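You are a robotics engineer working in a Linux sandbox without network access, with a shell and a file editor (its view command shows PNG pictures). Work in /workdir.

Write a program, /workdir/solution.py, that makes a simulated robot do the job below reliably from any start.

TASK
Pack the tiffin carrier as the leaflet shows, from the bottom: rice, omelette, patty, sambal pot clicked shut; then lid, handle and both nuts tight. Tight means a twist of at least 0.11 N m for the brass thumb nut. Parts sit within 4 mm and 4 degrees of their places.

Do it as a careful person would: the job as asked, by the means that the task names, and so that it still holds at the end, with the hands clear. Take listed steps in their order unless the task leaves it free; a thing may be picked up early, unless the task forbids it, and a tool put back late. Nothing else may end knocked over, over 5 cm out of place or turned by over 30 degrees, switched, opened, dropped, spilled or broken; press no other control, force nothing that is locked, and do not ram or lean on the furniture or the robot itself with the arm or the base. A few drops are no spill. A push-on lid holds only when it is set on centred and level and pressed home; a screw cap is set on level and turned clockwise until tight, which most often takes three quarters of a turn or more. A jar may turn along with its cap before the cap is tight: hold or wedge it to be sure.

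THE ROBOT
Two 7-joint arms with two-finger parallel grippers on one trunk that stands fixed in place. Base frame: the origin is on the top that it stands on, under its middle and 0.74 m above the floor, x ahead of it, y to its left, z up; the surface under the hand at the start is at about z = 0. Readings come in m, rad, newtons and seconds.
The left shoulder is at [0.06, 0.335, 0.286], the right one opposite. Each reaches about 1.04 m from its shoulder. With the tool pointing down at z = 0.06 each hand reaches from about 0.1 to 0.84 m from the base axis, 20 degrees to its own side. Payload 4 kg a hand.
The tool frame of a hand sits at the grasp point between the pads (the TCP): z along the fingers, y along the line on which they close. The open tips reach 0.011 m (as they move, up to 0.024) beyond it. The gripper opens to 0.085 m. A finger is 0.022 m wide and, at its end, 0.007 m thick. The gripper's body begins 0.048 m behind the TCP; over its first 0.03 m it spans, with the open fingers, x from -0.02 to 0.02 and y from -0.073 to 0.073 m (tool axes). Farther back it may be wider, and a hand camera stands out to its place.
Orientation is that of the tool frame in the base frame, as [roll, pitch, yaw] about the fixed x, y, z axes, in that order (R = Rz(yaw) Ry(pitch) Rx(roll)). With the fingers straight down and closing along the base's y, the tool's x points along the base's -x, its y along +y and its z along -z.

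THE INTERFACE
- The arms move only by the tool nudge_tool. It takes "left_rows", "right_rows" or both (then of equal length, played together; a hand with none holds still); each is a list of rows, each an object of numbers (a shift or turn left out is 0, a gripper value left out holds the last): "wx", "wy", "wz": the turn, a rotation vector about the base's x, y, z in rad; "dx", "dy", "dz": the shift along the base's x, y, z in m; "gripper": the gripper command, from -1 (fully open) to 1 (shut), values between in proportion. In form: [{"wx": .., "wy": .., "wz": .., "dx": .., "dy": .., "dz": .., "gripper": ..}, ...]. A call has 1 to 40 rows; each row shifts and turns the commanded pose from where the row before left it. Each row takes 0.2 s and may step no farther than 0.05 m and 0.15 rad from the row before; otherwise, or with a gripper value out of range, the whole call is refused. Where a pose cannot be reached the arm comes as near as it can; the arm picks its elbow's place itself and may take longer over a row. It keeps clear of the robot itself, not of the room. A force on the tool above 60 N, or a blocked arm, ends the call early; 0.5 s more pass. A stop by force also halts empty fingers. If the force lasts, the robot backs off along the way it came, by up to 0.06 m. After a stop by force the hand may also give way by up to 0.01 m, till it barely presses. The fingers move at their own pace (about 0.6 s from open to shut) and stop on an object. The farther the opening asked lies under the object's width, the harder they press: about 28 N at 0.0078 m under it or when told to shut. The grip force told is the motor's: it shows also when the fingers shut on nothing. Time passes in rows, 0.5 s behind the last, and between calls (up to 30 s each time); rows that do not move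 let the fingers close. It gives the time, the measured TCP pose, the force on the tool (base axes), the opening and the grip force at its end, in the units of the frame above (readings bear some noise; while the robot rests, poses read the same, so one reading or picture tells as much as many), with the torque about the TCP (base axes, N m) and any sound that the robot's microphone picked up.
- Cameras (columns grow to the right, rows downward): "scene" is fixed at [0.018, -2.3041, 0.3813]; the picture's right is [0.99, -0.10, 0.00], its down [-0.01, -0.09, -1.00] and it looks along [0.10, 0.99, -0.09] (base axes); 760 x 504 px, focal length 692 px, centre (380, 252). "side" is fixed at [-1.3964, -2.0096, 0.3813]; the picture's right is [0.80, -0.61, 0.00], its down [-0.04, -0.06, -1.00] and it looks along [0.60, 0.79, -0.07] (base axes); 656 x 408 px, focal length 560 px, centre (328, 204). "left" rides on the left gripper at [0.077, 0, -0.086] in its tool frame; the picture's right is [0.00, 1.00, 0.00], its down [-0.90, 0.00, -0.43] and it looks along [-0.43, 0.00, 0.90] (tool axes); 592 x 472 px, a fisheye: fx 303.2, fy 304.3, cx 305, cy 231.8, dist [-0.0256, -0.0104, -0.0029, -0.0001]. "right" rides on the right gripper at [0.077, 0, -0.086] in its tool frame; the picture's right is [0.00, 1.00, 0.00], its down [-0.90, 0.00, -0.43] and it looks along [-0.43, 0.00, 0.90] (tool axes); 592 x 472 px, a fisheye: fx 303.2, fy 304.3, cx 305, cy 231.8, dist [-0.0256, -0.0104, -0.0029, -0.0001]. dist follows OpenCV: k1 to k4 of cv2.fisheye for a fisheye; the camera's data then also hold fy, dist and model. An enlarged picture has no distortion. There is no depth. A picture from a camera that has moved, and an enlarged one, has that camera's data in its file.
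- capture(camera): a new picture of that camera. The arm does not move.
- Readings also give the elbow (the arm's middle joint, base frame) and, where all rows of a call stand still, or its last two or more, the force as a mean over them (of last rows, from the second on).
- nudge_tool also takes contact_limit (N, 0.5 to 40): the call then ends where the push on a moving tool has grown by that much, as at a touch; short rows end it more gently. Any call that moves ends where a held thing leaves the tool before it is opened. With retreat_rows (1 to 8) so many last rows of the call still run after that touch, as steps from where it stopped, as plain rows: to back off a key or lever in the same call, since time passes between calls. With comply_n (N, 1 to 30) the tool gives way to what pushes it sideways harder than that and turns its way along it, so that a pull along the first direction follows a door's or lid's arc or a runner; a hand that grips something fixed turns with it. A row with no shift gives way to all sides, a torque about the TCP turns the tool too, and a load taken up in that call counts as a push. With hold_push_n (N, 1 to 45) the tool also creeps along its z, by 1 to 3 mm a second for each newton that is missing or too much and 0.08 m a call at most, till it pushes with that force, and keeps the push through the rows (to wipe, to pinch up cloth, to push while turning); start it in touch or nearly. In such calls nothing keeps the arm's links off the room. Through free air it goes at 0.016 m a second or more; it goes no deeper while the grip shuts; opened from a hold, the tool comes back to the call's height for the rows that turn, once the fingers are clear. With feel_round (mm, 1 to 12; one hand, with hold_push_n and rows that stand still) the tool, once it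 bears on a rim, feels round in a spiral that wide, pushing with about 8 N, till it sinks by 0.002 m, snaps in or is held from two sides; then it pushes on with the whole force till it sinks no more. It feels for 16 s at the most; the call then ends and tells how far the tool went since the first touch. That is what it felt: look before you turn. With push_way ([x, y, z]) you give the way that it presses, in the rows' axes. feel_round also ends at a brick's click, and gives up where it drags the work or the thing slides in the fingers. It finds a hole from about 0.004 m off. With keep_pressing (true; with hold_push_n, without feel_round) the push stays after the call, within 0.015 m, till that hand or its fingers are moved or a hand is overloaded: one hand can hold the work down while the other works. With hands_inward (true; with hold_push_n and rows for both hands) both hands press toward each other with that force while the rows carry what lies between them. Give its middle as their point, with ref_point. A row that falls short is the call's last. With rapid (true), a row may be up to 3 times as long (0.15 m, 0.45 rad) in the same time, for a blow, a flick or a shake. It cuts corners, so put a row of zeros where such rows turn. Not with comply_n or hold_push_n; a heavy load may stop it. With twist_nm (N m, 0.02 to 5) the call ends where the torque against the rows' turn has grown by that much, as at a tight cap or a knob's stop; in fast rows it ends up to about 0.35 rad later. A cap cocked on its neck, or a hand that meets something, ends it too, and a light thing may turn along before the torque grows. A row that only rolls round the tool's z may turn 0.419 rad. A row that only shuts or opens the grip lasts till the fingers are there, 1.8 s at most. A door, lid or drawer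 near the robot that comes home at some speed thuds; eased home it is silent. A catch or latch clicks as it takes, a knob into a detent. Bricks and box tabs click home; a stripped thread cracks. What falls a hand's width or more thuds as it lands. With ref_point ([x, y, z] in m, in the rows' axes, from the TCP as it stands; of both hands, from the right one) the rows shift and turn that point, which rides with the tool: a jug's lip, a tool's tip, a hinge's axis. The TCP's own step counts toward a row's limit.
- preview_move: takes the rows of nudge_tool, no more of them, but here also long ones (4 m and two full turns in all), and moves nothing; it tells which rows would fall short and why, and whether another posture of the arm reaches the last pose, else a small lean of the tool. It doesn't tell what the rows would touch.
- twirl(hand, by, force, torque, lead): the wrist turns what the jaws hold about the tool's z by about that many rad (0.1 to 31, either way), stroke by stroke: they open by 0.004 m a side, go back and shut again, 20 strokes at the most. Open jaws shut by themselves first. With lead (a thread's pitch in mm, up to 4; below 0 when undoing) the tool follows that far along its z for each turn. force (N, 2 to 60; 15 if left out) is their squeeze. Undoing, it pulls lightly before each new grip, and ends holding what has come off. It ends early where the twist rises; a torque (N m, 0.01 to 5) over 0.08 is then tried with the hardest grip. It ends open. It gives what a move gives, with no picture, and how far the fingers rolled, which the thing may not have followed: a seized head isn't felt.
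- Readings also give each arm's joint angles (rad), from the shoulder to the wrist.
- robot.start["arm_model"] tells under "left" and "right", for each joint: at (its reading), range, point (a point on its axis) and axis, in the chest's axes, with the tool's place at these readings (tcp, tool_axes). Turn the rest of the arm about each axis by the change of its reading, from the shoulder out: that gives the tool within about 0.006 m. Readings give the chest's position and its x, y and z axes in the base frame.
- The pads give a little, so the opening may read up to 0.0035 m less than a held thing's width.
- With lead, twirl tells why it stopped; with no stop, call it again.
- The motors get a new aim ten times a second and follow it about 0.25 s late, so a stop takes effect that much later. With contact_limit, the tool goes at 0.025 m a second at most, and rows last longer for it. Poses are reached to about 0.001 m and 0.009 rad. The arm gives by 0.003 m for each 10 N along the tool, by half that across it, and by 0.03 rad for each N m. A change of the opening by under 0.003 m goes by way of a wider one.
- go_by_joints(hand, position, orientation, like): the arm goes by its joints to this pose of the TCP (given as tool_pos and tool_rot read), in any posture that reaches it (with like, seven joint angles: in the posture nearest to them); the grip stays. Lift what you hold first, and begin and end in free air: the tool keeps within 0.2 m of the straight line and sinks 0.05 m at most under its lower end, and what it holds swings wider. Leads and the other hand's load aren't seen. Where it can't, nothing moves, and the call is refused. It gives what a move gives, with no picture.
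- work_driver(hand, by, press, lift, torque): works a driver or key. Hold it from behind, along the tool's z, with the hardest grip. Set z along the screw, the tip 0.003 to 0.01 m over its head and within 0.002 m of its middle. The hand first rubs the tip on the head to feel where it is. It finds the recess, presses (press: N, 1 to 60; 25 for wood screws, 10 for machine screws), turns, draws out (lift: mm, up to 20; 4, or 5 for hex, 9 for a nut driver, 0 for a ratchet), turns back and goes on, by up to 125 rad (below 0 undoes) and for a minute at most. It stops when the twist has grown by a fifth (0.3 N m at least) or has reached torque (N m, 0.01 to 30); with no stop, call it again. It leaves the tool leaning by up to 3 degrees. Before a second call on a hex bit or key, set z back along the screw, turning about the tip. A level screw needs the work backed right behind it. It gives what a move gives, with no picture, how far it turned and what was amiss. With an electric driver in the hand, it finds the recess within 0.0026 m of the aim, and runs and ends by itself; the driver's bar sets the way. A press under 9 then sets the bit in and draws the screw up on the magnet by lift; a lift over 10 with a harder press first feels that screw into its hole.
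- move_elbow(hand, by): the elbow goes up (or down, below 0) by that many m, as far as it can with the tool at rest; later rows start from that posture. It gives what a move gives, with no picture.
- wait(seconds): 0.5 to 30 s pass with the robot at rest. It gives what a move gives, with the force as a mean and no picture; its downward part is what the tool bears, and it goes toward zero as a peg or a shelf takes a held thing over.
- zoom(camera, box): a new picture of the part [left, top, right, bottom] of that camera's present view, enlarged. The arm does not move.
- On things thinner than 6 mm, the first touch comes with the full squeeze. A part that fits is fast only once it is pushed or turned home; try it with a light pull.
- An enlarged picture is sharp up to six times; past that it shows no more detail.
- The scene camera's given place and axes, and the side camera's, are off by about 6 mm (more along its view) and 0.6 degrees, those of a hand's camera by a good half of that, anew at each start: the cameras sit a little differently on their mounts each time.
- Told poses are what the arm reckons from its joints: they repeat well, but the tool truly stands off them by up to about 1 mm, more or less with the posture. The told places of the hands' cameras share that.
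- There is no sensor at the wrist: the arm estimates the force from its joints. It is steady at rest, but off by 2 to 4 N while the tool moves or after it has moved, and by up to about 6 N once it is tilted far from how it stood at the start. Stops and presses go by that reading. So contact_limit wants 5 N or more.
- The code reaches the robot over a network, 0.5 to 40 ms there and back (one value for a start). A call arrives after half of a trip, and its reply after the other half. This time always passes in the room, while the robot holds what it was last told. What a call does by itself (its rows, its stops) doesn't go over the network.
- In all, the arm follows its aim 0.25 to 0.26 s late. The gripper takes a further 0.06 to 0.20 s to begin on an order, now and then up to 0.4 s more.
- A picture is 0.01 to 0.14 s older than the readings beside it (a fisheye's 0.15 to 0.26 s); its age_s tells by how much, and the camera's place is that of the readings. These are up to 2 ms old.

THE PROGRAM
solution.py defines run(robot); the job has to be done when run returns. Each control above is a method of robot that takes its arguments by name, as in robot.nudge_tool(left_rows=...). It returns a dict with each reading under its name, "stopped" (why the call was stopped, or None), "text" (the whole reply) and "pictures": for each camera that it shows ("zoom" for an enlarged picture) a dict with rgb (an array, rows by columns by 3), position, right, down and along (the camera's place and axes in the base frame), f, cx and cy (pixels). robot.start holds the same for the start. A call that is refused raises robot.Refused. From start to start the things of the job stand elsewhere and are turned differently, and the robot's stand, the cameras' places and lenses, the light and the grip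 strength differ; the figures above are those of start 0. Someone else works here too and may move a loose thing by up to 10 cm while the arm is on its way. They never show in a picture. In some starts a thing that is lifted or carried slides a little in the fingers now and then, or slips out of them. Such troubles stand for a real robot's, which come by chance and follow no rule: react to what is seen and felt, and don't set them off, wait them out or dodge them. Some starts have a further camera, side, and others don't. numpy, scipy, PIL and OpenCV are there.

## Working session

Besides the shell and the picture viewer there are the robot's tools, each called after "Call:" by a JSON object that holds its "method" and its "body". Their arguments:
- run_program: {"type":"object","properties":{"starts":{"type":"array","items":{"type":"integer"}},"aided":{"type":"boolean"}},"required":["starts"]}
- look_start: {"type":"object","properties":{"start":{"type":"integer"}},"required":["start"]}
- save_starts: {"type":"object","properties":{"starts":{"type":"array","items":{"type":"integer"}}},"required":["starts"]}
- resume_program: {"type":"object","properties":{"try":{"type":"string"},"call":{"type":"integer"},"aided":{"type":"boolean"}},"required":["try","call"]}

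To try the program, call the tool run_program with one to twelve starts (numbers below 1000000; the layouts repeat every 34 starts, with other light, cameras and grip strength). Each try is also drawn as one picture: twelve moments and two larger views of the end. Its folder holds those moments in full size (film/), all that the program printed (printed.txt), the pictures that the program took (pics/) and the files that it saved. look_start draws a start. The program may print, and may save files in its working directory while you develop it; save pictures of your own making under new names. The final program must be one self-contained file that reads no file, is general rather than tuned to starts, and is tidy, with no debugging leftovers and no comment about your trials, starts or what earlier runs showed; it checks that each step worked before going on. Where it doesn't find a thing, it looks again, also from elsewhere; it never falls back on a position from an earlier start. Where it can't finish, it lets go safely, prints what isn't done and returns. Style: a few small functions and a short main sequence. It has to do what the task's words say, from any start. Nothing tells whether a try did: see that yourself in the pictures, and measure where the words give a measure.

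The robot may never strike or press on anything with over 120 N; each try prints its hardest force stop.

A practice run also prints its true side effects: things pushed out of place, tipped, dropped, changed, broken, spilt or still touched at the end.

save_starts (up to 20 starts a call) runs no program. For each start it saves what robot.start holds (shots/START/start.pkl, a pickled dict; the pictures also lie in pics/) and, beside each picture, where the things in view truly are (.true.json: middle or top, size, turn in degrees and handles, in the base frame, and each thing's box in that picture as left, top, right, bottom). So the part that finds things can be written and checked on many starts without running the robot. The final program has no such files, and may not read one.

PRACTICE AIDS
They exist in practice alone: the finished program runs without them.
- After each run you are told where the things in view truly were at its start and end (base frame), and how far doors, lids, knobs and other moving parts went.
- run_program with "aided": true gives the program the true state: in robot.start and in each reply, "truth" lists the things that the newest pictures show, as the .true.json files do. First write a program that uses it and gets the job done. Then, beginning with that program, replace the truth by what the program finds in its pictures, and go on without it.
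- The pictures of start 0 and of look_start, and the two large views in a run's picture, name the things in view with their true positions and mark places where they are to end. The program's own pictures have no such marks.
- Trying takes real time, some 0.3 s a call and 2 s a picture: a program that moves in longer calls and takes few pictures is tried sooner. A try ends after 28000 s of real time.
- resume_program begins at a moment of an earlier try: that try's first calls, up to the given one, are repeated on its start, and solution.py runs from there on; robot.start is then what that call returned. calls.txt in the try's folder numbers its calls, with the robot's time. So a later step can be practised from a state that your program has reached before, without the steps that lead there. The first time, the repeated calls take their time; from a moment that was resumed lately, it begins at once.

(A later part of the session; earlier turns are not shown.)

```bash
cd /workdir; cat src/60_scene.py src/70_plan.py
```

```text
# ---------------------------------------------------------------- the worktop seen from above

CELL, CHART_LEVEL = 0.0025, 0.02
GRID = np.stack(np.meshgrid(np.arange(-0.1, 0.8, CELL), np.arange(-1.0, 1.0, CELL), 0.0, indexing="ij"), -1)[:, :, 0]
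BOARD_TOP, BOARD_HALF, WORKTOP_HALF = 0.008, np.array([0.16, 0.45]), np.array([0.385, 0.635])
POSTS = [rings(*[(55, z) for z in range(0, 361, 30)]) + (x, y, 0) for x, y in ((0.06, 0.335), (0.06, -0.335), (0, 0))]
LEAFLET = np.linspace((-0.0965, 0, 0), (0.056, 0, 0.265), 25)[:, None] + lattice((0, 210, 0), 15)


def from_above(view, height):
    """The view redrawn on a level plane: log colours, and where they are seen."""
    points = GRID + UP * height
    return view.colours(points), view.shows(points)


def board_outline(eye):
    x, y = BOARD_HALF / MM
    return np.vstack([edge for side in (1, -1) for edge in (
        line((side * x, -y, 8), (side * x, y, 8), 60), line((-x, side * y, 8), (x, side * y, 8), 30))])


def leaflet_outline(eye):
    sides = [line((-96.5, y, 2), (55, y, 264), 20) for y in (-210, 210)]
    return np.vstack([line((-96.5, -210, 2), (-96.5, 210, 2), 40), *sides])


def find_board(views):
    """The beige board is warmer in colour than the worktop round it."""
    def band(margin):
        offsets = np.abs(np.mgrid[-70:71, -186:187].transpose(1, 2, 0)) * CELL
        return np.all(offsets < BOARD_HALF + margin, axis=-1).astype(np.float32)

    response = 0
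    for view in views:
        colours, seen = from_above(view, BOARD_TOP)
        warmth = colours[..., 0] - colours[..., 2]
        warmth = np.clip(warmth, *np.percentile(warmth[seen], (20, 70)))
        warmth = np.where(seen, (warmth - warmth[seen].mean()) / warmth[seen].std(), 0).astype(np.float32)
        response += cv2.filter2D(warmth, -1, 2 * band(0) - band(0.014) - band(-0.014), borderType=cv2.BORDER_CONSTANT)
    middle = pose(GRID.reshape(-1, 3)[response.argmax()])
    return best(fit(views, board_outline, middle @ turn(z=angle), (15, 15, 0, 0, 0, 3), (12, 8, 5, 4, 3))
                for angle in (-0.04, 0, 0.04))[0]


def find_leaflet(views, board):
    guesses = [board @ shift(0.29) @ turn(z=angle) for angle in (-0.04, 0, 0.04)]
    return search(views, leaflet_outline, guesses, lattice((20, 120, 0), 5), (10, 10, 0, 0, 0, 3), (6, 5, 4, 3), 4)[0]


def chart(views, board, screens):
    """The views joined into one map of lightness and two tints, scaled by the worktop's and the board's colours."""
    local = np.abs(apply(inverse(board), GRID)[..., :2])
    on_board, on_worktop = np.all(local < BOARD_HALF, axis=-1), np.all(local < WORKTOP_HALF - 0.01, axis=-1)
    total = weights = 0
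    for view in views:
        colours, seen = from_above(view, CHART_LEVEL)
        seen = (seen & on_worktop).astype(np.uint8)
        for points in screens:
            stretch = (view.eye[2] - CHART_LEVEL) / np.maximum(view.eye[2] - points[:, 2:], 0.03)
            cells = (view.eye + (points - view.eye) * stretch - GRID[0, 0])[:, 1::-1] / CELL
            cv2.fillConvexPoly(seen, cv2.convexHull(cells.astype(np.int32)), 0)
        if min(seen[on_board].sum(), seen[~on_board].sum()) < 300:
            continue
        colours -= np.median(colours[(seen > 0) & ~on_board], axis=0)
        beige = np.median(colours[(seen > 0) & on_board], axis=0)
        steepness = view.eye[2] / np.linalg.norm(GRID - view.eye, axis=-1)
        weight = np.minimum(cv2.distanceTransform(seen, cv2.DIST_L2, 3) / 10, 1) ** 2 * steepness ** 20
        total += weight[..., None] * (colours - beige[1]) / max(beige[0] - beige[2], 0.1)
        weights += weight
    if np.isscalar(weights):
        return np.full(GRID.shape, np.nan)
    return total / np.where(weights > 0, weights, np.nan)[..., None] @ np.array([[0, 1, 0], [1, -1, 1], [0, 0, -1]])


def blobs(colours, kind):
    """For each cell of a chart, how much it is like the middle of such a part, and the part's heading."""
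    likeness = np.nan_to_num(kind.likeness(colours)).astype(np.float32)
    x, y = np.mgrid[-40:41, -40:41] * CELL / MM
    headings, sectors = (np.arange(12) * np.pi / 12, 2) if kind.length else ([0.0], 6)
    responses = []
    for angle in headings:
        along, across = x * np.cos(angle) + y * np.sin(angle), y * np.cos(angle) - x * np.sin(angle)
        outside = np.hypot(along - np.clip(along, -kind.length, kind.length), across) - kind.radius
        sector = np.arctan2(across, along) % (2 * np.pi) // (2 * np.pi / sectors)
        steps = []
        for index in range(sectors):
            inner, outer = ((sector == index) & (abs(outside - middle) < 5) for middle in (-7, 8))
            steps.append(cv2.filter2D(likeness, -1, inner / inner.sum() - outer / outer.sum()))
        responses.append(np.mean(steps, axis=0) / 2 + np.min(steps, axis=0) / 2)
    return np.max(responses, axis=0), np.take(headings, np.argmax(responses, axis=0))


class Scene:
    """What is known of the worktop and of the things on it."""

    def __init__(self, board):
        self.board, self.leaflet = board, None
        self.frame, self.loose, self.stack = None, [], []
        self.mishaps, self.misses = [], []      # tool poses where a step failed; parts that were not where they seemed

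    @property
    def to_pack(self):
        return [kind for kind, _, _ in ORDER[len(self.stack):]]

    @property
    def seat(self):
        """Where the next part belongs; a filling goes in the middle of what it rests on."""
        kind, x, z = ORDER[len(self.stack)]
        middle = self.stack[-1].place[:2, 3] if kind in FILLINGS else (x * MM, 0)
        return self.frame.place @ shift(*middle, z * MM)

    def is_on_carrier(self, part):
        return gap(part.place, self.frame.place) < 0.075

    def add_to_stack(self, part):
        self.loose.remove(part)
        self.stack.append(Part(part.kind, inverse(self.frame.place) @ part.place))
        self.mishaps, self.misses = [], []

    def ground(self, points, margin=0.0):
        local = np.abs(apply(inverse(self.board), points)[..., :2])
        return BOARD_TOP * np.all(local < BOARD_HALF + margin, axis=-1)

    def berth(self, side):
        """Where the hand of this side waits while the other one works."""
        spot = apply(self.board, (0, side * 0.485, 0.38))
        return spot if side > 0 else np.minimum(spot, (1, -0.62, 1))

    def fixtures(self):
        return [apply(self.leaflet, LEAFLET.reshape(-1, 3)), *POSTS]

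    def carrier(self):
        return np.vstack([self.frame.cloud] + [apply(self.frame.place, part.cloud) for part in self.stack])

    def lying(self, kind, middle, yaw, tilt=0.0, toward=UP):
        """The pose of a part that rests on the ground, tilted toward a level direction."""
        axis = tilt * np.cross(UP, toward)
        place = pose(middle) @ turn(*axis) @ turn(z=yaw) @ shift(z=-kind.height * MM / 2)
        points = apply(place, kind.cloud)
        return shift(z=np.max(self.ground(points, -MM) - points[:, 2])) @ place

    def resting(self, kind, middle, yaw, doubt=0.0):
        """The ways in which a part may rest here: flat, or tipped over the board's edge."""
        local = apply(inverse(self.board), middle)[:2]
        beyond = np.abs(local) - BOARD_HALF
        outward = np.sign(local) * (np.maximum(beyond, 0) if beyond.max() > 0 else beyond == beyond.max())
        outward = self.board[:3, :2] @ unit(outward)
        overhang = np.linalg.norm(np.maximum(beyond, 0)) + min(beyond.max(), 0)
        foot = kind.cloud[kind.cloud[:, 2] == 0]
        extent = np.max(foot @ turn(z=yaw)[:3, :3].T @ outward)
        places = []
        for over in sorted({overhang - doubt, overhang, overhang + doubt}, key=lambda value: abs(value - overhang)):
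            tilt = np.arctan2(BOARD_TOP, over + extent) if 0 < over < extent else 0.0
            places.append(self.lying(kind, middle + (over - overhang) * outward, yaw, tilt, outward))
        return places

    def postures(self, part):
        """The ways in which a part may lie near the place where it was seen."""
        kind, places, is_loose = part.kind, [], not self.is_on_carrier(part)
        for place in self.resting(kind, part.middle, heading(part.place), 0.003) * is_loose + [part.place]:
            if all(abs(lean(place) - lean(other)) > 0.02 for other in places):
                places.append(place)
        if kind is NUT and is_loose:
            places += [self.lying(kind, part.middle, 0, tilt, turn(z=angle)[:3, 0])
                       for tilt in (0.4, 0.85, np.pi / 2) for angle in np.arange(18) * np.pi / 9]
        return [place @ turn(z=angle) for place in places for angle in np.arange(-2, 3) * 0.035
                if angle == 0 or not kind.is_round]

    def rod_tips(self):
        """The rod that the next seat lies on, or else both."""
        offset = ORDER[len(self.stack)][1]
        return apply(self.frame.place, [(x * MM, 0, ROD_TOP * MM) for x in ([offset] if offset else [ROD_X, -ROD_X])])

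    def follow(self, expected, seen):
        """Moves the frame so that one or two of its points come to where they were seen."""
        before, after = ((tips[-1] - tips[0])[:2] @ (1, 1j) for tips in (expected, seen))
        angle = np.angle(after / before) if len(seen) > 1 else 0.0
        self.frame.place = (shift(*np.mean(seen, axis=0)[:2]) @ turn(z=angle)
                            @ shift(*-np.mean(expected, axis=0)[:2]) @ self.frame.place)

    def recognise(self, kind, views, middle, yaw):
        """Fits a part's outline to wide views near a spot."""
        yaws = [yaw] if kind.is_round else yaw + (np.arange(-2, 3) if kind.length else np.arange(36)) * np.pi / 36
        guesses = [self.resting(kind, middle, angle)[0] for angle in yaws]
        views = sorted(views, key=lambda view: np.linalg.norm(view.eye - middle))[:2]
        span = 8 + kind.radius / 5
        return search(views, kind.outline, guesses, lattice((span, span, 0), 2.5),
                      (6, 6, 1, 1, 1, 0 if kind.is_round else 4), (3, 2.5, 2.5), tries=3)

    def find_carrier(self, views):
        """Finds the packed frame again, by its rods and the uppermost wide part."""
        top = [part for part in self.stack if part.kind in (TIN, LID, HANDLE)][-1]
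        level = top.place[2, 3] / MM

        def outline(eye):
            rods = [flanks(eye, 2.7, min(level + top.kind.height, ROD_TOP - 20), ROD_TOP, 16, x) for x in (ROD_X, -ROD_X)]
            return np.vstack([top.kind.outline(eye - UP * level) + (0, 0, level, 0, 0, 0, 0), *rods])

        views = sorted(views, key=lambda view: gap(view.camera, self.frame.place))[:2]
        if fit(views, outline, self.frame.place, (2, 2, 0, 0, 0, 1), (3, 2.5, 2))[1] > 0.4:
            return self.frame.place
        place, score = search(views, outline, [self.frame.place @ turn(z=0.07 * step) for step in range(-8, 9)],
                              lattice((110, 110, 0), 3), (6, 6, 0, 0, 0, 4), (3, 2.5, 2), tries=10)
        return place if score > 0.4 else self.frame.place

    def find(self, kinds, views):
        """The parts of these kinds (the bigger ones first) that the views show."""
        screens = self.fixtures() + ([self.carrier()] if self.stack else [])
        colours = chart(views, self.board, screens)
        responses = {kind: blobs(colours, kind) for kind in set(kinds)}
        for miss in self.misses:
            if miss.kind in responses:
                responses[miss.kind][0][np.linalg.norm((GRID - miss.middle)[..., :2], axis=-1) < 0.02] -= 0.1
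        free, spots = np.ones(GRID.shape[:2], bool), []
        for kind in kinds + [kind for kind in kinds if kind.likeness is white]:
            response, headings = responses[kind]
            cell = np.unravel_index((response * free).argmax(), free.shape)
            if response[cell] > 0.2:
                spots.append(cell)
                local = apply(inverse(pose(GRID[cell]) @ turn(z=headings[cell])), GRID)
                along = np.maximum(abs(local[..., 0]) - kind.length * MM, 0)
                free &= np.hypot(along, local[..., 1]) > (kind.radius + 11) * MM
        fits = {(kind, cell): self.recognise(kind, views, GRID[cell], headings[cell])
                for kind, (response, headings) in responses.items() for cell in spots if response[cell] > 0.2}
        merits = np.array([[min(responses[kind][0][cell], 0.6) + fits[kind, cell][1] if (kind, cell) in fits else 0
                            for cell in spots] for kind in kinds])
        return [Part(kinds[row], fits[kinds[row], spots[column]][0])
                for row, column in zip(*linear_sum_assignment(merits, maximize=True)) if merits[row, column] > 0.5]


# ---------------------------------------------------------------- choosing grips and ways

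TRAVEL_HEIGHT, SIGHT_GAP = 0.33, 0.025
WIDE_GAP, NARROW_GAP = 0.016, 0.009     # by how much the fingers open wider than a part
BACK = shift(z=-0.05)                   # from a grip to where the fingers are clear
CORNERS = np.indices((2, 2, 2)).reshape(3, -1).T


def hold_on(kind, pitch=0.0, along=0.0, side=0, angle=0.0):
    """A tool pose in a part's frame, leaning about the line on which the fingers close."""
    tips = kind.tips * MM / (2 if pitch and kind.is_soft else 1) + 0.004 * abs(np.sin(pitch))
    return (turn(z=angle) @ shift(along, side * 0.053, tips) @ turn(y=pitch)
            @ shift(-0.007 * np.sign(pitch), 0, tip_reach(kind.span * MM)) @ FINGERS_DOWN)


def plain_holds(kind):
    """Holds that suit the carrier. A tin is pinched by its wall, a little away from the ear on the camera's side."""
    return [hold_on(kind, side=side, angle=-0.21 * side) for side in ((1, -1) if kind is TIN else (0,))]


def odd_holds(kind, place):
    """Holds for a part in an awkward place, each with the hold that stands in for it when setting the part down."""
    if kind is NUT and lean(place) > 1.0:
        deep = shift(z=tip_reach(kind.span * MM) - 0.004) @ FINGERS_DOWN
        return [(shift(z=0.01) @ turn(y=sign * pitch) @ deep,
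                 shift(z=0.0118) @ turn(y=sign * np.pi / 4) @ shift(z=tip_reach(kind.span * MM)) @ FINGERS_DOWN)
                for pitch in (0.8, 1.0, 1.2) for sign in (1, -1)]
    pitches = (0, 0.2, -0.2, 0.4, -0.4, 0.6, -0.6, 0.78, -0.78)
    if kind is TIN:
        holds = [hold_on(kind, pitch, 0, side, angle)
                 for pitch in pitches[:5] for side in (1, -1) for angle in (0.7, 0, -0.7)]
    else:
        alongs = (0, 0.045, -0.045) if kind is HANDLE else (0,)
        holds = [hold_on(kind, pitch, along) for pitch in pitches for along in alongs]
    return list(zip(holds, holds))


def spins(kind):
    return [turn(z=angle) for angle in np.arange(0, 360, 10 if kind.is_round else 180) * np.pi / 180]


def aligned(kind, place, hold, tool):
    """The grip on a part that is turned most nearly as this tool pose."""
    angle = heading(inverse(place) @ tool @ inverse(hold))
    return place @ turn(z=angle if kind.is_round else np.pi * np.round(angle / np.pi)) @ hold


def load_box(kind, hold):
    points = apply(inverse(hold), kind.cloud)
    return np.array([[points.min(axis=0), points.max(axis=0)]])


class Planner:
    """Judges tool poses for one part among the things that stand round it."""

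    def __init__(self, scene, part=None):
        self.scene, self.part = scene, part

    @cached_property
    def points(self):
        others = [other.cloud for other in self.scene.loose if other is not self.part]
        return np.vstack([*self.scene.fixtures(), self.scene.carrier(), *others])

    @property
    def opening(self):
        return NARROW_GAP if self.scene.is_on_carrier(self.part) else WIDE_GAP

    def room(self, tool, boxes):
        """The free space round boxes that ride with the tool."""
        corners = apply(tool, boxes[:, CORNERS, np.arange(3)].reshape(-1, 3))
        to_walls = WORKTOP_HALF - apply(inverse(self.scene.board), corners)[:, :2]
        to_ground = corners[:, 2] - self.scene.ground(corners, 2 * MM)
        return min(clearance(tool, boxes, self.points), to_walls.min() - 0.005, 6 * to_ground.min())

    def can_reach(self, arm, tool):
        """Whether the arm gets to a pose, well clear of its own post and of the other arm at its berth."""
        if arm.posture(tool) is None:
            return False
        berth = pose(self.scene.berth(-arm.side)) @ FINGERS_DOWN
        own, other = skeleton(arm.shoulder, tool), np.vstack(skeleton(arm.shoulder * (1, -1, 1), berth))
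        return (gap(tool, berth) > 0.24 and cdist(np.vstack(own), other).min() > 0.135
                and clearance(tool, hand_boxes(OPEN), np.vstack([own[0], other])) > 0.08)

    def aloft(self, arm, tool):
        """A pose over this one from which the arm can swing: within reach and away from the walls."""
        lifted = at_height(tool, max(TRAVEL_HEIGHT, tool[2, 3]))
        for spot in (lifted, plumb(lifted)):
            wrist = arm.wrist(spot)
            spare = np.sqrt((LONGEST - 0.015) ** 2 - wrist[2] ** 2) / np.linalg.norm(wrist[:2]) - 1
            spot = shift(*wrist[:2] * min(spare, 0)) @ spot
            excess = np.maximum(apply(inverse(self.scene.board), spot[:3, 3])[:2] + 0.15 - WORKTOP_HALF, 0)
            spot = pose(-self.scene.board[:3, :2] @ excess) @ spot
            if arm.posture(spot) is not None:
                break
        return spot

    def way_up(self, arm, tool):
        """From a working pose straight up as far as the arm goes, then to where it can swing."""
        steps = (at_height(tool, height) for height in np.arange(TRAVEL_HEIGHT, tool[2, 3], -0.015))
        return next((step for step in steps if arm.posture(step) is not None), tool), self.aloft(arm, tool)

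    def way_round(self, arm, goal):
        """The poses that keep the arm drawn in and ahead of the trunk through a wide swing, and then the goal."""
        if (joints := arm.posture(goal)) is None:
            return [goal]
        start, end = (arm.bearing(arm.tool), arm.reading("joint angles")[6]), (arm.bearing(goal), joints[6])
        foot = pose((*arm.shoulder[:2], goal[2, 3]))
        return [self.aloft(arm, foot @ turn(z=np.clip(bearing, -0.8, 0.8)) @ shift(0.42)
                           @ turn(z=np.pi - arm.side * roll) @ FINGERS_DOWN)
                for bearing, roll in np.linspace(start, end, int(abs(end[0] - start[0]) / 0.7) + 2)[1:-1]] + [goal]

    def merit(self, arm, tool, hold, opening, lowest=0.15):
        """Free space on the way to a pose, less a little for drawbacks; minus infinity if the pose won't do."""
        if lean(tool) > 0.95 or tool[2, 2] > 0 or not self.can_reach(arm, tool):
            return -np.inf
        kind, hand = self.part.kind, hand_boxes(self.part.kind.span * MM + opening)
        room = self.room(tool, hand)
        raised, aloft = self.way_up(arm, tool @ BACK)
        if room < 0.002 or raised[2, 3] < lowest or not (self.can_reach(arm, raised) and self.can_reach(arm, aloft)):
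            return -np.inf
        loaded = np.vstack([hand, load_box(kind, hold)])
        room = min(room, self.room(tool @ BACK, hand),
                   *(self.room(raised + share * (aloft - raised), loaded) for share in (0, 0.5)))
        failures = sum(gap(tool, bad) < 0.1 and np.linalg.norm(difference(tool, bad)[3:]) < 0.35
                       for bad in self.scene.mishaps)
        drawbacks = 0.002 * abs(arm.posture(tool)[6]) + 0.01 * lean(tool) + 0.006 * failures
        return min(room, 0.015) - drawbacks if room > 0.002 else -np.inf

    def options(self, arm, place, hold, opening, lowest=0.15):
        """The usable tool poses for a part at a place, the best first."""
        tools = [place @ spin @ hold for spin in spins(self.part.kind)]
        found = [(tool, self.merit(arm, tool, hold, opening, lowest)) for tool in tools]
        return sorted((option for option in found if option[1] > -np.inf), key=lambda option: -option[1])

    def vantage(self, arm, tool, boxes, targets):
        """The tool pose shifted so that its camera sees all these points, from as nearly overhead as can be."""
        overhead = np.mean(targets, axis=0) - (tool @ arm.mount)[:3, 3]
        for offset in sorted(lattice((140, 140, 0), 10), key=np.linalg.norm):
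            spot = shift(*(overhead + offset)[:2]) @ tool
            sight = View(arm.lens, spot @ arm.mount, spot, np.delete(boxes, (10, 11), axis=0))
            if sight.shows(targets).all() and self.can_reach(arm, spot) and self.room(spot, boxes) > 0.012:
                return spot
        return None

    def seating(self, arm, hold):
        """The best tool pose for the part's seat, the poses from which to sight the carrier first, and its merit."""
        kind, tips = self.part.kind, self.scene.rod_tips()
        height = tips[0][2] + SIGHT_GAP + hold[2, 3]
        boxes = np.vstack([hand_boxes(kind.span * MM), load_box(kind, hold)])
        for tool, merit in self.options(arm, self.scene.seat, hold, NARROW_GAP, height)[:5]:
            over = at_height(tool, height)
            sights = [over] if kind in FILLINGS else [self.vantage(arm, over, boxes, tip + lattice((14, 14, 0), 14))
                                                      for tip in tips]
            if all(sight is not None for sight in sights):
                return tool, sights, merit
        return None

    def picks(self, arm, hold):
        return [(tool, merit - 0.05 * max(np.linalg.norm(arm.wrist(tool)) - 0.5, 0))
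                for tool, merit in self.options(arm, self.part.place, hold, self.opening)[:1]]

    def free_spot(self, arm, hold, next_arm):
        """A tool pose that sets the part down on a clear flat spot, handy for the next arm."""
        kind = self.part.kind
        size = np.linalg.norm(kind.cloud[:, :2], axis=1).max()
        spots = apply(self.scene.board, lattice((260, 520, 0), 20))
        spots = spots[self.scene.ground(spots, size + 0.02) == self.scene.ground(spots, -size)]
        clear = KDTree(self.points[:, :2]).query(spots[:, :2])[0] - size
        strain = sum(np.abs(np.linalg.norm(spots[:, :2] - each.shoulder[:2], axis=1) - 0.42) for each in (arm, next_arm))
        distance = np.linalg.norm(spots - self.part.middle, axis=1)
        for index in np.argsort(0.15 * strain + 0.08 * distance - np.minimum(clear, 0.07))[:20]:
            for yaw in np.arange(1 if kind.is_round else 4) * np.pi / 4 if clear[index] > 0.02 else ():
                place = self.scene.lying(kind, spots[index], yaw)
                found = self.options(arm, place, hold, WIDE_GAP)
                if found and any(self.options(next_arm, place, plain, WIDE_GAP) for plain in plain_holds(kind)):
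                    return found[0][0]
        return None

    def plan(self, arms):
        """An arm, a hold and the tool's pose at the part; and a spot to set it down, if one hold won't do it all."""
        kind = self.part.kind
        holds = plain_holds(kind)
        if kind in FILLINGS and self.scene.is_on_carrier(self.part):
            holds += [hold_on(kind, along=along) for along in (0.007, -0.007)]
        placers = [(arm, hold, found[2]) for arm in arms for hold in holds if (found := self.seating(arm, hold))]
        direct = [((arm, hold, tool, None), min(merit, seating + 0.008))
                  for arm, hold, seating in placers for tool, merit in self.picks(arm, hold)]
        if direct:
            return best(direct)[0]
        relayed = [((arm, hold, tool, stand_in), merit) for hold, stand_in in odd_holds(kind, self.part.place)
                   for arm in arms for tool, merit in self.picks(arm, hold)]
        for (arm, hold, tool, stand_in), _ in sorted(relayed, key=lambda option: -option[1]):
            for placer, _, _ in sorted(placers, key=lambda option: option[0] is not arm):
                if (spot := self.free_spot(arm, stand_in, placer)) is not None:
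                    return arm, hold, tool, spot
        raise Trouble(f"there is no way to take hold of the {kind.name}")
```

```bash
cd /workdir; cat src/75_handle.py src/80_job.py
```

```text
# ---------------------------------------------------------------- looking closely, gripping, fastening

OVERSHOOT, SEAT_TOLERANCE = 0.006, 0.005
TIGHT = 0.16


def close_view(arm, part, margin):
    view = arm.look(part.middle, part.size + margin)
    return view.smoothed(part.middle, 0.0025) if part.kind.is_soft else view


def reaches(kind):
    return (2, 1.5, 1, 1) if kind.is_soft else (2, 1.5, 1, 0.7, 0.5)


def locate(arm, kind, guesses, span=9, screens=()):
    """The pose of a resting part within so many mm of the guesses, seen from close by."""
    view = close_view(arm, Part(kind, guesses[0]), span * MM)
    view = replace(view, screens=[*view.screens, *screens])
    slack = (3, 3, 2, 8, 8, 0) if kind is NUT else (3, 3, 0.7, 1.5, 1.5, 0 if kind.is_round else 4)
    place, score = search([view], kind.outline, guesses, lattice((span, span, 0), 1), slack, reaches(kind))
    if score < kind.proof:
        raise Missing(f"the {kind.name} is not where it was")
    return place


def locate_rod(arm, sight, tip):
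    arm.move(sight)
    for span in (8, 20):
        place, score = search([arm.look(tip, (span + 12) * MM)], tip_outline, [pose(tip)],
                              lattice((span, span, 0), 0.3), (2, 2, 0.5, 0, 0, 0), (0.5, 0.4, 0.3, 0.2), tries=4)
        if score > 0.4:
            return place[:3, 3]
    raise Missing("the carrier is not where it was")


def check_grip(arm, kind):
    if not arm.is_holding or abs(arm.width - kind.span * MM) > (0.006 if kind.is_soft else 0.0025):
        raise Missing(f"the fingers have no proper hold on the {kind.name}")


def hold_seen(arm, kind, hold):
    """How the part really sits between the fingers."""
    place = arm.tool @ inverse(hold)
    view = close_view(arm, Part(kind, place), 0.008)
    check_grip(arm, kind)
    guesses = [arm.tool @ turn(y=pitch) @ inverse(hold) @ turn(z=yaw)
               for pitch in ((0,) if kind.is_soft else (0, 0.05, -0.05, 0.1, -0.1))
               for yaw in ((0,) if kind.is_round else (0, 0.04, -0.04))]
    slack = (2, 0.5, 2, 0, 0, 0) if kind.is_soft else (2, 0.5, 2, 1, 2, 0 if kind.is_round else 2)
    near = fit([view], kind.outline, place, slack, (3, *reaches(kind)))
    far = search([view], kind.outline, guesses, lattice((6, 0, 8), 1) @ arm.tool[:3, :3].T, slack, reaches(kind))
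    place, score = far if far[1] > near[1] + 0.03 else near
    if score < 0.3:
        raise Trouble(f"the {kind.name} does not show between the fingers")
    return inverse(place) @ arm.tool


def move_in(arm, grip):
    """Brings the open fingers round a part, along their own direction."""
    arm.settle(grip @ BACK)
    arm.move(grip, 0.005, contact_limit=9)
    arm.settle(grip)


def squeeze(arm, kind):
    """Grips a hard part fully, and food just firmly enough to carry it."""
    for width in kind.span * MM - np.arange(0.0018, 0.008, 0.0005) if kind.is_soft else ():
        arm.set_grip(width + 0.0052)
        arm.set_grip(width)
        if arm.reading("grip_force") > 3.0:
            break
    if not kind.is_soft:
        arm.set_grip(0.0)
    check_grip(arm, kind)


def lower(arm, kind, goal):
    """Brings the held part down to its rest, food without pressing it."""
    if kind.is_soft:
        arm.move(shift(z=0.0015) @ goal, 0.005)
    else:
        arm.feel(shift(z=-OVERSHOOT) @ goal)
    if kind in FILLINGS:
        arm.settle(at_height(goal, arm.tool[2, 3]))


def line_up(arm, kind, hold, tool, place, height):
    """Brings the held part exactly over a place, its foot at this height; returns the hold and the goal."""
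    arm.move(at_height(tool, height + hold[2, 3]), 0.008, contact_limit=9)
    hold = hold_seen(arm, kind, hold)
    tool = aligned(kind, place, hold, tool)
    if lean(tool) > 0.3:
        raise Trouble(f"the {kind.name} has turned in the fingers")
    arm.settle(at_height(tool, height + hold[2, 3]))
    return hold, tool


def thread(arm, kind, hold):
    """Lets the rods into the holes, and sees that they have not pushed the part askew."""
    arm.feel(shift(z=-0.011) @ arm.tool)
    change = difference(inverse(hold_seen(arm, kind, hold)), inverse(hold))
    if np.linalg.norm(change[:3]) > 0.003 or np.linalg.norm(change[3:5]) > 0.05:
        raise Trouble(f"the {kind.name} has caught on a rod")


def click_shut(arm):
    """Presses the pot lid home, feeling for the rim if it does not click at once."""
    arm.nudge(np.zeros(6), 6, hold_push_n=20, may_stop=True)
    if "snap" not in arm.sounds:
        arm.nudge(np.zeros(6), 6, hold_push_n=25, feel_round=3, may_stop=True)
    if "snap" not in arm.sounds:
        raise Trouble("the pot lid did not click")


def screw_down(arm):
    """Turns the nut between the fingers, a stroke at a time, until it takes the full twist."""
    stop = None
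    for _ in range(20):
        arm.roll_to(-1.5)
        arm.settle(plumb(arm.tool))
        if stop := arm.act("twirl", may_stop=True, hand=arm.hand, by=2.8, force=20, torque=TIGHT, lead=1.0):
            break
    if "torque asked for" not in str(stop):
        raise Trouble(f"the nut did not tighten: {stop or 'it turns freely'}")


# ---------------------------------------------------------------- the job

PLAINEST_FIRST = [TIN, LID, HANDLE, OMELETTE, PATTY, POT, NUT, FRAME, RICE, POT_LID]
ATTEMPTS = 8


@dataclass
class Load:
    """A part in a hand: the tool's pose in the part's frame, and where the tool took it up."""
    arm: Arm
    part: Part
    hold: np.ndarray
    origin: np.ndarray


class Job:
    def __init__(self, robot):
        self.arms = [Arm(robot, hand) for hand in HANDS]
        self.scene = Scene(find_board([arm.view(arm.lens) for arm in self.arms]))
        self.load = None
        self.lookout = None     # the arm, part and pose of a trip to the carrier that is not yet finished

    # ---- moving about

    def station(self, arm, point):
        """A pose high over the worktop, with the camera on the inner side."""
        return Planner(self.scene).aloft(arm, pose(point) @ turn(z=arm.side * np.pi / 2) @ FINGERS_DOWN)

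    def travel(self, arm, goal):
        """Rises into free air and swings to a pose there."""
        planner = Planner(self.scene)
        for tool in planner.way_up(arm, arm.tool):
            arm.move(tool, 0.04)
        for tool in planner.way_round(arm, goal):
            arm.swing(tool)

    def park(self, arm):
        spot = self.station(arm, self.scene.berth(arm.side))
        if gap(arm.tool, spot) > 0.02 or arm.tool[2, 3] < TRAVEL_HEIGHT:
            self.travel(arm, spot)

    def park_both(self):
        for arm in self.arms:
            self.park(arm)

    def go_to(self, arm, tool, width=None):
        """Clears the other arm away, swings over a pose and comes down to it."""
        self.park(next(other for other in self.arms if other is not arm))
        if np.any(abs(difference(tool, arm.tool)) > 20 * GRAIN):
            raised, aloft = Planner(self.scene).way_up(arm, tool)
            self.travel(arm, aloft)
            arm.move(raised)
        arm.move(tool, width=width)
        if width is not None and abs(arm.width - width) > 0.002:
            arm.set_grip(width)

    # ---- finding the things

    def calibrate(self):
        for arm in self.arms:
            arm.calibrate()

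    def overview(self, x, y):
        views, (left, right) = [], self.arms
        for arm, reach in ((right, 0.44), (left, 0.14), (left, 0.36), (right, 0.16)):
            self.travel(arm, self.station(arm, apply(self.scene.board, (x, arm.side * (reach + y), 0.41))))
            views.append(arm.look())
        return views

    def survey(self):
        """Looks over the whole worktop, and again from elsewhere while anything is missing."""
        scene, views = self.scene, []
        kinds = sorted(scene.to_pack + [FRAME] * (not scene.stack), key=PLAINEST_FIRST.index)
        for x, y in ((0.02, 0), (-0.06, 0.06)):
            views += self.overview(x, y)
            scene.board = fit(views, board_outline, scene.board, (10, 10, 0, 0, 0, 2), (6, 4, 3, 2))[0]
            scene.leaflet = find_leaflet(views, scene.board)
            if scene.stack:
                scene.frame.place = scene.find_carrier(views)
            parts = scene.find(kinds, views)
            if len(parts) == len(kinds) and not scene.misses:
                break
        scene.loose = [part for part in parts if part.kind is not FRAME]
        scene.frame = next((part for part in parts if part.kind is FRAME), scene.frame)
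        if scene.frame is None:
            raise Trouble("the frame is not to be seen")

    def next_part(self):
        scene, kind = self.scene, self.scene.to_pack[0]
        parts = [part for part in scene.loose if part.kind is kind]
        if not parts:
            raise Trouble(f"the {kind.name} is not to be seen")
        return min(parts, key=lambda part: (not scene.is_on_carrier(part),
                                            apply(inverse(scene.board), part.middle)[1] < 0, part.middle[0]))

    def sight_carrier(self, sights):
        """Measures where the carrier stands: by what a filling is to rest on, or else by the tips of the rods."""
        scene, load = self.scene, self.load
        if load.part.kind in FILLINGS:
            base, place = scene.stack[-1].kind, scene.frame.place @ scene.stack[-1].place
            load.arm.move(sights[0])
            found = locate(load.arm, base, [place], screens=load_box(load.part.kind, load.hold))
            scene.follow([place[:3, 3]], [found[:3, 3]])
        else:
            tips = scene.rod_tips()
            scene.follow(tips, [locate_rod(load.arm, sight, tip) for sight, tip in zip(sights, tips)])

    # ---- carrying the things

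    def grasp(self, arm, part, hold, tool):
        """Finds a part again from close by and grips it; False if it takes a new plan."""
        planner = Planner(self.scene, part)
        self.go_to(arm, tool @ BACK, part.kind.span * MM + planner.opening)
        part.place = locate(arm, part.kind, self.scene.postures(part))
        grip = aligned(part.kind, part.place, hold, tool)
        if np.any(abs(difference(grip, tool)) > 25 * GRAIN) or planner.merit(arm, grip, hold, planner.opening) == -np.inf:
            return False
        move_in(arm, grip)
        squeeze(arm, part.kind)
        return True

    def lift(self, arm, part, hold):
        self.load = Load(arm, part, hold, arm.tool)
        for tool in (shift(z=0.012) @ arm.tool, arm.tool @ BACK):
            arm.move(tool, 0.01)
        check_grip(arm, part.kind)

    def release(self):
        load, self.load = self.load, None
        load.part.place = load.arm.tool @ inverse(load.hold)
        load.arm.set_grip(load.part.kind.span * MM + NARROW_GAP)
        load.arm.move(load.arm.tool @ BACK, 0.015)

    def set_down(self, spot):
        arm, part = self.load.arm, self.load.part
        self.go_to(arm, shift(z=0.05) @ spot @ BACK)
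        if not any(arm.feel(tool, 0.008) for tool in (spot @ BACK, shift(z=0.012) @ spot)):
            lower(arm, part.kind, spot)
        self.release()
        part.place = self.scene.resting(part.kind, part.middle, heading(part.place))[0]

    def fetch(self, part):
        """Takes a part in a hold that suits its seat, by way of a free spot if need be."""
        for _ in range(ATTEMPTS):
            arm, hold, tool, spot = Planner(self.scene, part).plan(self.arms)
            try:
                if not self.grasp(arm, part, hold, tool):
                    continue
            except Missing:
                self.scene.misses.append(replace(part))
                raise
            self.lift(arm, part, hold)
            if spot is None:
                return
            self.set_down(spot)
        raise Trouble(f"the {part.kind.name} could not be taken up")

    def carry_over(self):
        """Brings the held part over the carrier and sights it; returns the tool's rough pose at the seat."""
        load, planner = self.load, Planner(self.scene, self.load.part)
        seating = planner.seating(load.arm, load.hold)
        if seating is None:
            raise Trouble(f"the {load.arm.hand} arm has no way to the carrier")
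        tool, sights, _ = seating
        self.lookout = load.arm, load.part, at_height(tool, sights[0][2, 3])
        self.go_to(load.arm, planner.way_up(load.arm, sights[0])[0])
        load.hold = hold_seen(load.arm, load.part.kind, load.hold)
        self.sight_carrier(sights)
        return tool

    def mount(self, tool):
        """Lowers the held part onto its seat, lets go and looks where it sits."""
        load, seat, rod_top = self.load, self.scene.seat, self.scene.rod_tips()[0][2]
        arm, kind = load.arm, load.part.kind
        first_touch = seat[2, 3] + 0.008 if kind.holes is None else rod_top - kind.holes * MM
        for height in (rod_top + SIGHT_GAP, first_touch + 0.004):
            load.hold, tool = line_up(arm, kind, load.hold, tool, seat, height)
        if kind in (TIN, HANDLE):
            thread(arm, kind, load.hold)
        lower(arm, kind, tool)
        if kind is POT_LID:
            click_shut(arm)
        elif abs(arm.tool[2, 3] - tool[2, 3]) > SEAT_TOLERANCE:
            raise Trouble(f"the {kind.name} does not come to its seat")
        self.release()
        load.part.place = locate(arm, kind, [at_height(load.part.place, seat[2, 3])])

    def tighten(self, nut):
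        """Screws a nut down and sees that it has come to the handle."""
        arm, hold = self.lookout[0], hold_on(NUT)
        grip = aligned(NUT, upright(nut.place), hold, arm.tool)
        self.go_to(arm, grip @ BACK, NUT.span * MM + NARROW_GAP)
        move_in(arm, grip)
        screw_down(arm)
        place = arm.tool @ inverse(hold)
        arm.move(arm.tool @ BACK, 0.015)
        nut.place = locate(arm, NUT, [place])
        if nut.place[2, 3] > self.scene.seat[2, 3] - 0.0035:
            raise Trouble("the nut has seized above the handle")

    def is_seated(self, part):
        if part.kind is POT_LID:
            return self.scene.is_on_carrier(part) and any("snap" in arm.sounds for arm in self.arms)
        return gap(part.place, self.scene.seat) < (0.0025 if part.kind.holes is None else 0.004)

    def pack_next(self):
        """Brings the next part to its seat and fastens it, if it is a nut."""
        part = self.next_part()
        for _ in range(ATTEMPTS):
            if self.is_seated(part):
                if part.kind is NUT:
                    self.tighten(part)
                self.scene.add_to_stack(part)
                self.lookout = None
                return
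            self.fetch(part)
            self.mount(self.carry_over())
        raise Trouble(f"the {part.kind.name} does not stay on its seat")

    # ---- when something goes wrong

    def let_go(self):
        """Sets a load that is still held back where it came from, and frees fingers that grip anything else."""
        for arm in self.arms:
            arm.act("wait", seconds=0.5)
            if self.load and self.load.arm is arm and arm.is_holding:
                self.set_down(self.load.origin)
            elif arm.is_holding or self.load and self.load.arm is arm:
                arm.set_grip(arm.width + NARROW_GAP)
        self.load = None

    def find_on_carrier(self):
        """Looks whether the part that was on its way there is on the carrier now."""
        (arm, part, tool), scene = self.lookout, self.scene
        self.go_to(arm, tool, OPEN)
        guesses = [shift(z=-depth) @ scene.seat for depth in ((0, 0.003, 0.006) if part.kind is NUT else (0,))]
        try:
            place = locate(arm, part.kind, guesses, 24 if part.kind in FILLINGS else 5)
        except Missing:
            return False
        if part.kind in FILLINGS and gap(place, scene.seat) > (TIN_INSIDE - part.kind.radius) * MM:
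            return False
        part.place = place
        scene.loose = [other for other in scene.loose if other is not part] + [part]
        return True

    def recover(self):
        """Looks for the part on the carrier, unless such a look has just misled; else looks at everything anew."""
        self.let_go()
        misses = self.scene.misses
        was_misled = misses and self.scene.is_on_carrier(misses[-1]) and misses.pop()
        if was_misled or not (self.lookout and self.find_on_carrier()):
            self.park_both()
            self.survey()

    def insist(self, step):
        """Does a step; after any trouble it looks at everything anew and tries again."""
        for attempt in range(ATTEMPTS):
            try:
                if attempt:
                    self.recover()
                return step()
            except Trouble as trouble:
                print(f"Trouble: {trouble}")
                self.scene.mishaps += [arm.tool for arm in self.arms]
        raise Trouble("too many attempts")

    def withdraw(self):
        for step in (self.let_go, self.park_both):
            try:
                step()
            except Trouble as trouble:
                print(f"The hands may not be clear: {trouble}")


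def run(robot):
    job = Job(robot)
    try:
        job.insist(job.calibrate)
        job.insist(job.survey)
        while job.scene.to_pack:
            job.insist(job.pack_next)
        print("The carrier is packed and both nuts are tight.")
    except Trouble:
        print("Not done:", ", ".join(kind.name for kind in job.scene.to_pack))
    job.withdraw()
```

```bash
cd /workdir; ls dev runs | head -150; cat dev/build.sh; cat dev/harness.py; cat dev/t_plan.py; cat dev/ed.py
```

```text
dev:
a.png
b.png
ba.py
base.py
build.sh
cal.pkl
calls.py
colors.py
dent.py
drops.py
ed.py
ex1.py
ex10.py
ex2.py
ex3.py
ex4.py
ex5.py
ex6.py
ex7.py
ex8.py
ex9.py
fake.py
fing.py
geo1.py
geo2.py
harness.py
harness_old.py
layouts.py
m0.png
m1.png
m2.png
mk_bench.py
mont.py
moves.py
padfit.py
plan.py
plan0.png
plan1.png
plan2.png
reach.py
show.py
slips.py
stats.py
t_after.py
t_carrier.py
t_close.py
t_find.py
t_hold.py
t_hshape.py
t_nut.py
t_plan.py
t_pot.py
t_pot2.py
t_rice.py
t_tin.py
t_tin2.py
t_tinshape.py
t_why.py

runs:
003_start0
004_start13
004_start19
004_start4
005_start27
006_start13
006_start8
007_start13
007_start8
008_start0
008_start11
008_start15
008_start17
008_start18
008_start2
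008_start21
008_start26
008_start30
008_start33
008_start7
008_start9
009_start0
009_start13
009_start17
009_start2
009_start8
009_start9
010_start1
010_start10
010_start21
010_start3
010_start30
010_start31
010_start33
010_start4
010_start5
010_start6
010_start7
010_start9
011_start3
011_start33
012_start10
012_start13
012_start17
012_start26
012_start28
012_start3
012_start31
012_start33
012_start4
012_start5
012_start7
012_start9
013_start41
013_start44
013_start46
013_start48
013_start50
013_start53
013_start54
013_start56
013_start57
013_start58
013_start59
013_start62
#!/bin/bash
# build.sh experiment.py : src + harness + experiment
cd /workdir; cat src/*.py dev/harness.py "$@" > solution.py; python -m py_compile solution.py && wc -l solution.py

# ======== development harness
import pickle, sys, time, traceback
np.set_printoptions(precision=2,suppress=True,linewidth=200)
NAMES={TIN:'enamel tin',LID:'enamel lid',OMELETTE:'spring onion omelette',NUT:'brass thumb nut',PATTY:'potato patty',POT:'sambal pot',RICE:'rice mound',POT_LID:'sambal pot lid',FRAME:'tiffin frame',HANDLE:'carrying handle'}
class Spy:
    def __init__(s,robot):
        s.r=robot; s.start=robot.start; s.Refused=robot.Refused; s.log=[]; s.last=robot.start; s.n=0; s.seen=[]
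        s.keep('start',{},robot.start)
    def keep(s,name,k,r):
        e={a:b for a,b in r.items() if a!='pictures'}; e['wall']=time.time(); s.log.append((name,k,e)); s.seen=r.get('truth') or s.seen
        if 'left_tool_pos' in r: s.last=r
        if r.get('heard') or (r.get('stopped') and 'as much as was asked' not in r['stopped']): say('  !',name,r.get('heard',''),(r.get('stopped') or '')[:230])
    def __getattr__(s,name):
        f=getattr(s.r,name)
        def g(**k):
            s.n+=1
            try: r=f(**k)
            except s.Refused as e:
                s.log.append((name,k,{'refused':str(e)})); raise
            s.keep(name,k,r); return r
        return g
SPY=None; VIEWS=[]; NOTES=[]
def say(*a): print(f"[{SPY.n} {SPY.last['t']:.0f}s]" if SPY else '',*a,flush=True)
def perr(p): return np.r_[p[:3,3]*1e3,np.degrees(Rotation.from_matrix(p[:3,:3]).as_rotvec())]
def tnear(kind,p):
    c=[t for t in SPY.seen if t['name']==NAMES[kind]]
    return min(c,key=lambda t:np.linalg.norm(np.array(t['centre'])-p)) if c else None
def versus(kind,place):
    m=Part(kind,place).middle; t=tnear(kind,m); s='at %s tilt %.1f'%(place[:3,3]*1e3,np.degrees(np.arccos(min(1,place[2,2]))))
    if t: s+=' | err %s foot %.0f tilt %s'%((m-t['centre'])[:2]*1e3,t['foot_top_z'][0]*1e3,t.get('tilt'))+('' if kind.is_round else ' dyaw %.1f'%((np.degrees(heading(place))-t['yaw']+90)%180-90))
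    return s
def hook(owner,name,before=None,after=None):
    f=globals()[name] if owner is None else getattr(owner,name)
    def g(*a,**k):
        if before: before(*a,**k)
        try: r=f(*a,**k)
        except Missing:
            if name in('locate','locate_rod'): say('  MISSING',name,'%.2f'%SC[0],SC[1][:3,3]*1e3)
            raise
        if after: after(r,*a,**k)
        return r
    if owner is None: globals()[name]=g
    else: setattr(owner,name,g)
SC=[0,None]
def _s(r,views,outline,guesses,*a,**k): SC[:]=r[1],r[0]; NOTES.append((SPY.n,guesses[0],r[0],r[1]))
hook(None,'search',after=_s)
def _v(v,arm,*a,**k): VIEWS.append((SPY.n,SPY.seen,dict(v.picture,rgb=cv2.imencode('.png',v.picture['rgb'][...,::-1])[1]),v.camera,v.tool,v.screens,arm.hand,arm.mount))
hook(Arm,'look',after=_v)
hook(None,'locate',after=lambda r,arm,kind,g,*a,**k:say('  locate',kind.name,'%.2f'%SC[0],versus(kind,r),'moved %.1f'%(gap(r,g[0])*1e3)))
def _rod(r,arm,sight,tip):
    t=tnear(FRAME,tip); e=''
    if t:
        T=apply(pose((*t['centre'][:2],.23))@turn(z=np.radians(t['yaw'])),[(.066,0,0),(-.066,0,0)]); e=min(r-T,key=np.linalg.norm)*1e3
    say('  rod %.2f'%SC[0],(r-tip)*1e3,'err',e)
hook(None,'locate_rod',after=_rod)
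hook(None,'hold_seen',after=lambda r,arm,kind,hold:say('  hold %.2f'%SC[0],perr(hold@inverse(r)),versus(kind,arm.tool@inverse(r)),'g %.1f'%arm.reading('grip_force')))
hook(None,'squeeze',after=lambda r,arm,kind:say('  squeeze w %.1f g %.1f'%(arm.width*1e3,arm.reading('grip_force'))))
hook(None,'lower',after=lambda r,arm,kind,goal:say('  lower %.1f'%((arm.tool[2,3]-goal[2,3])*1e3),'F',arm.reading('wrist_force'),'off',difference(arm.tool,goal)[:2]*1e3,'stop' if arm.readings['stopped'] else ''))
hook(Planner,'plan',after=lambda r,s,*a:say(' plan',s.part.kind.name,r[0].hand,'lean %.0f'%np.degrees(lean(r[2])),'relay' if r[3] is not None else ''))
hook(Job,'pack_next',before=lambda s:say('PACK',s.scene.to_pack[0].name),after=lambda r,s:say(' seated',perr(s.scene.stack[-1].place)))
hook(Job,'find_on_carrier',after=lambda r,s:say(' on carrier?',r,'%.2f'%SC[0]))
hook(Job,'set_down',before=lambda s,spot:say(' set down',spot[:3,3]*1e3))
def _sv(r,s):
    say('survey',len(s.scene.loose),'board',perr(s.scene.board)[[0,1,5]],'frame',perr(s.scene.frame.place)[[0,1,5]])
hook(Job,'survey',after=_sv)
def _act(r,arm,control,*a,**k):
    if control=='twirl': say('  twirl',arm.tool[:3,3]*1e3,'lean %.1f'%np.degrees(lean(arm.tool)),'j7 %.2f'%arm.reading('joint angles')[6],arm.readings.get('fingers rolled'),arm.readings.get('strokes'))
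hook(Arm,'act',after=_act)
_run=run
def run(robot):
    global SPY
    out=open('out.txt','w'); old=sys.stdout; sys.stdout=out; t0=time.time(); SPY=Spy(robot)
    try: globals().get('main',_run)(SPY)
    except Exception: traceback.print_exc(file=out); traceback.print_exc(file=old,limit=-1)
    sys.stdout=old; out.close(); L=open('out.txt').read().split('\n')
    print('real %.0f s, robot %.0f s, calls %d, cpu %.0f, seated %d'%(time.time()-t0,SPY.last['t'],SPY.n,time.process_time(),sum(' seated ' in l for l in L)),[l[9:60] for l in L if l.startswith(('Trouble','Not done','The hands'))][:4])
    pickle.dump(SPY.log,open('spy.pkl','wb')); pickle.dump(VIEWS,open('views.pkl','wb')); pickle.dump(NOTES,open('notes.pkl','wb'))
exec(open('dev/geo2.py').read())
import time,warnings; warnings.simplefilter('ignore')
NAMES={'enamel tin':TIN,'enamel lid':LID,'spring onion omelette':OMELETTE,'brass thumb nut':NUT,'potato patty':PATTY,'sambal pot':POT,'rice mound':RICE,'sambal pot lid':POT_LID,'tiffin frame':FRAME,'carrying handle':HANDLE}
SEATS=[(TIN,0,3),(RICE,0,6),(TIN,0,45),(OMELETTE,0,48),(TIN,0,87),(PATTY,0,90),(TIN,0,129),(POT,0,132),(POT_LID,0,149),(LID,0,171),(HANDLE,0,194),(NUT,66,208),(NUT,-66,208)]
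class R: pass
OFF=[]
for s in map(int,sys.argv[1:]) if sys.argv[1:] else range(34):
    T,B=truth_of(s)
    if B is None: continue
    rb=R(); rb.start=pickle.load(open(f'shots/{s}/start.pkl','rb')); arms=[Arm(rb,h) for h in HANDS]; sc=Scene(B); t0=time.time()
    for t in T:
        if 'leaflet' in t['name']: sc.leaflet=pose((*t['centre'][:2],0))@turn(z=np.radians(t['yaw']+90))
        elif t['name'] in NAMES:
            k=NAMES[t['name']]; P=sc.resting(k,np.array(t['centre']),np.radians(t['yaw']))[0]
            if abs(np.degrees(lean(P))-t['tilt'])>5:
                l=apply(inverse(B),t['centre'])[:2]; by=abs(l)-BOARD_HALF; o=B[:3,:2]@(np.sign(l)*(by==by.max())); P=sc.lying(k,np.array(t['centre']),np.radians(t['yaw']),np.radians(t['tilt']),o)
            if k is FRAME: sc.frame=Part(k,P)
            else: sc.loose.append(Part(k,P))
    out=[]
    for k,x,z in ORDER:
        c=[p for p in sc.loose if p.kind is k]; seat=sc.seat
        if c:
          p=min(c,key=lambda p:(apply(inverse(B),p.middle)[1]<0,p.middle[0])); o=k.name[:3]+':'
          try:
            for i in range(3):
                pl=Planner(sc,p); arm,hold,tool,spot=pl.plan(arms); o+=arm.hand[0].upper()+'%.0f'%(pl.room(tool,hand_boxes(k.span*MM+WIDE_GAP)).clip(0,.099)*1e3)
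                if spot is None: break
                o+='(%.0f)>'%np.degrees(lean(tool)); p.place=sc.resting(k,apply(spot@inverse(hold),UP*.005),heading(spot@inverse(hold)))[0]
            tl,v,m=pl.seating(arm,hold); o+='/%.0f'%(pl.room(tl,hand_boxes(k.span*MM+NARROW_GAP))*1e3)
          except Trouble as e: o+='FAIL'
          out.append(o); sc.loose.remove(p)
        sc.stack.append(Part(k,shift(x*MM,0,z*MM)))
    print(s,'%.0fs'%(time.time()-t0),*out,flush=True)
def sub(p,a,b,n=1):
    p='/workdir/src/'+p; s=open(p).read(); assert s.count(a)>=1,(p,a); assert n!=1 or s.count(a)==1,(p,'many',a); open(p,'w').write(s.replace(a,b))
```

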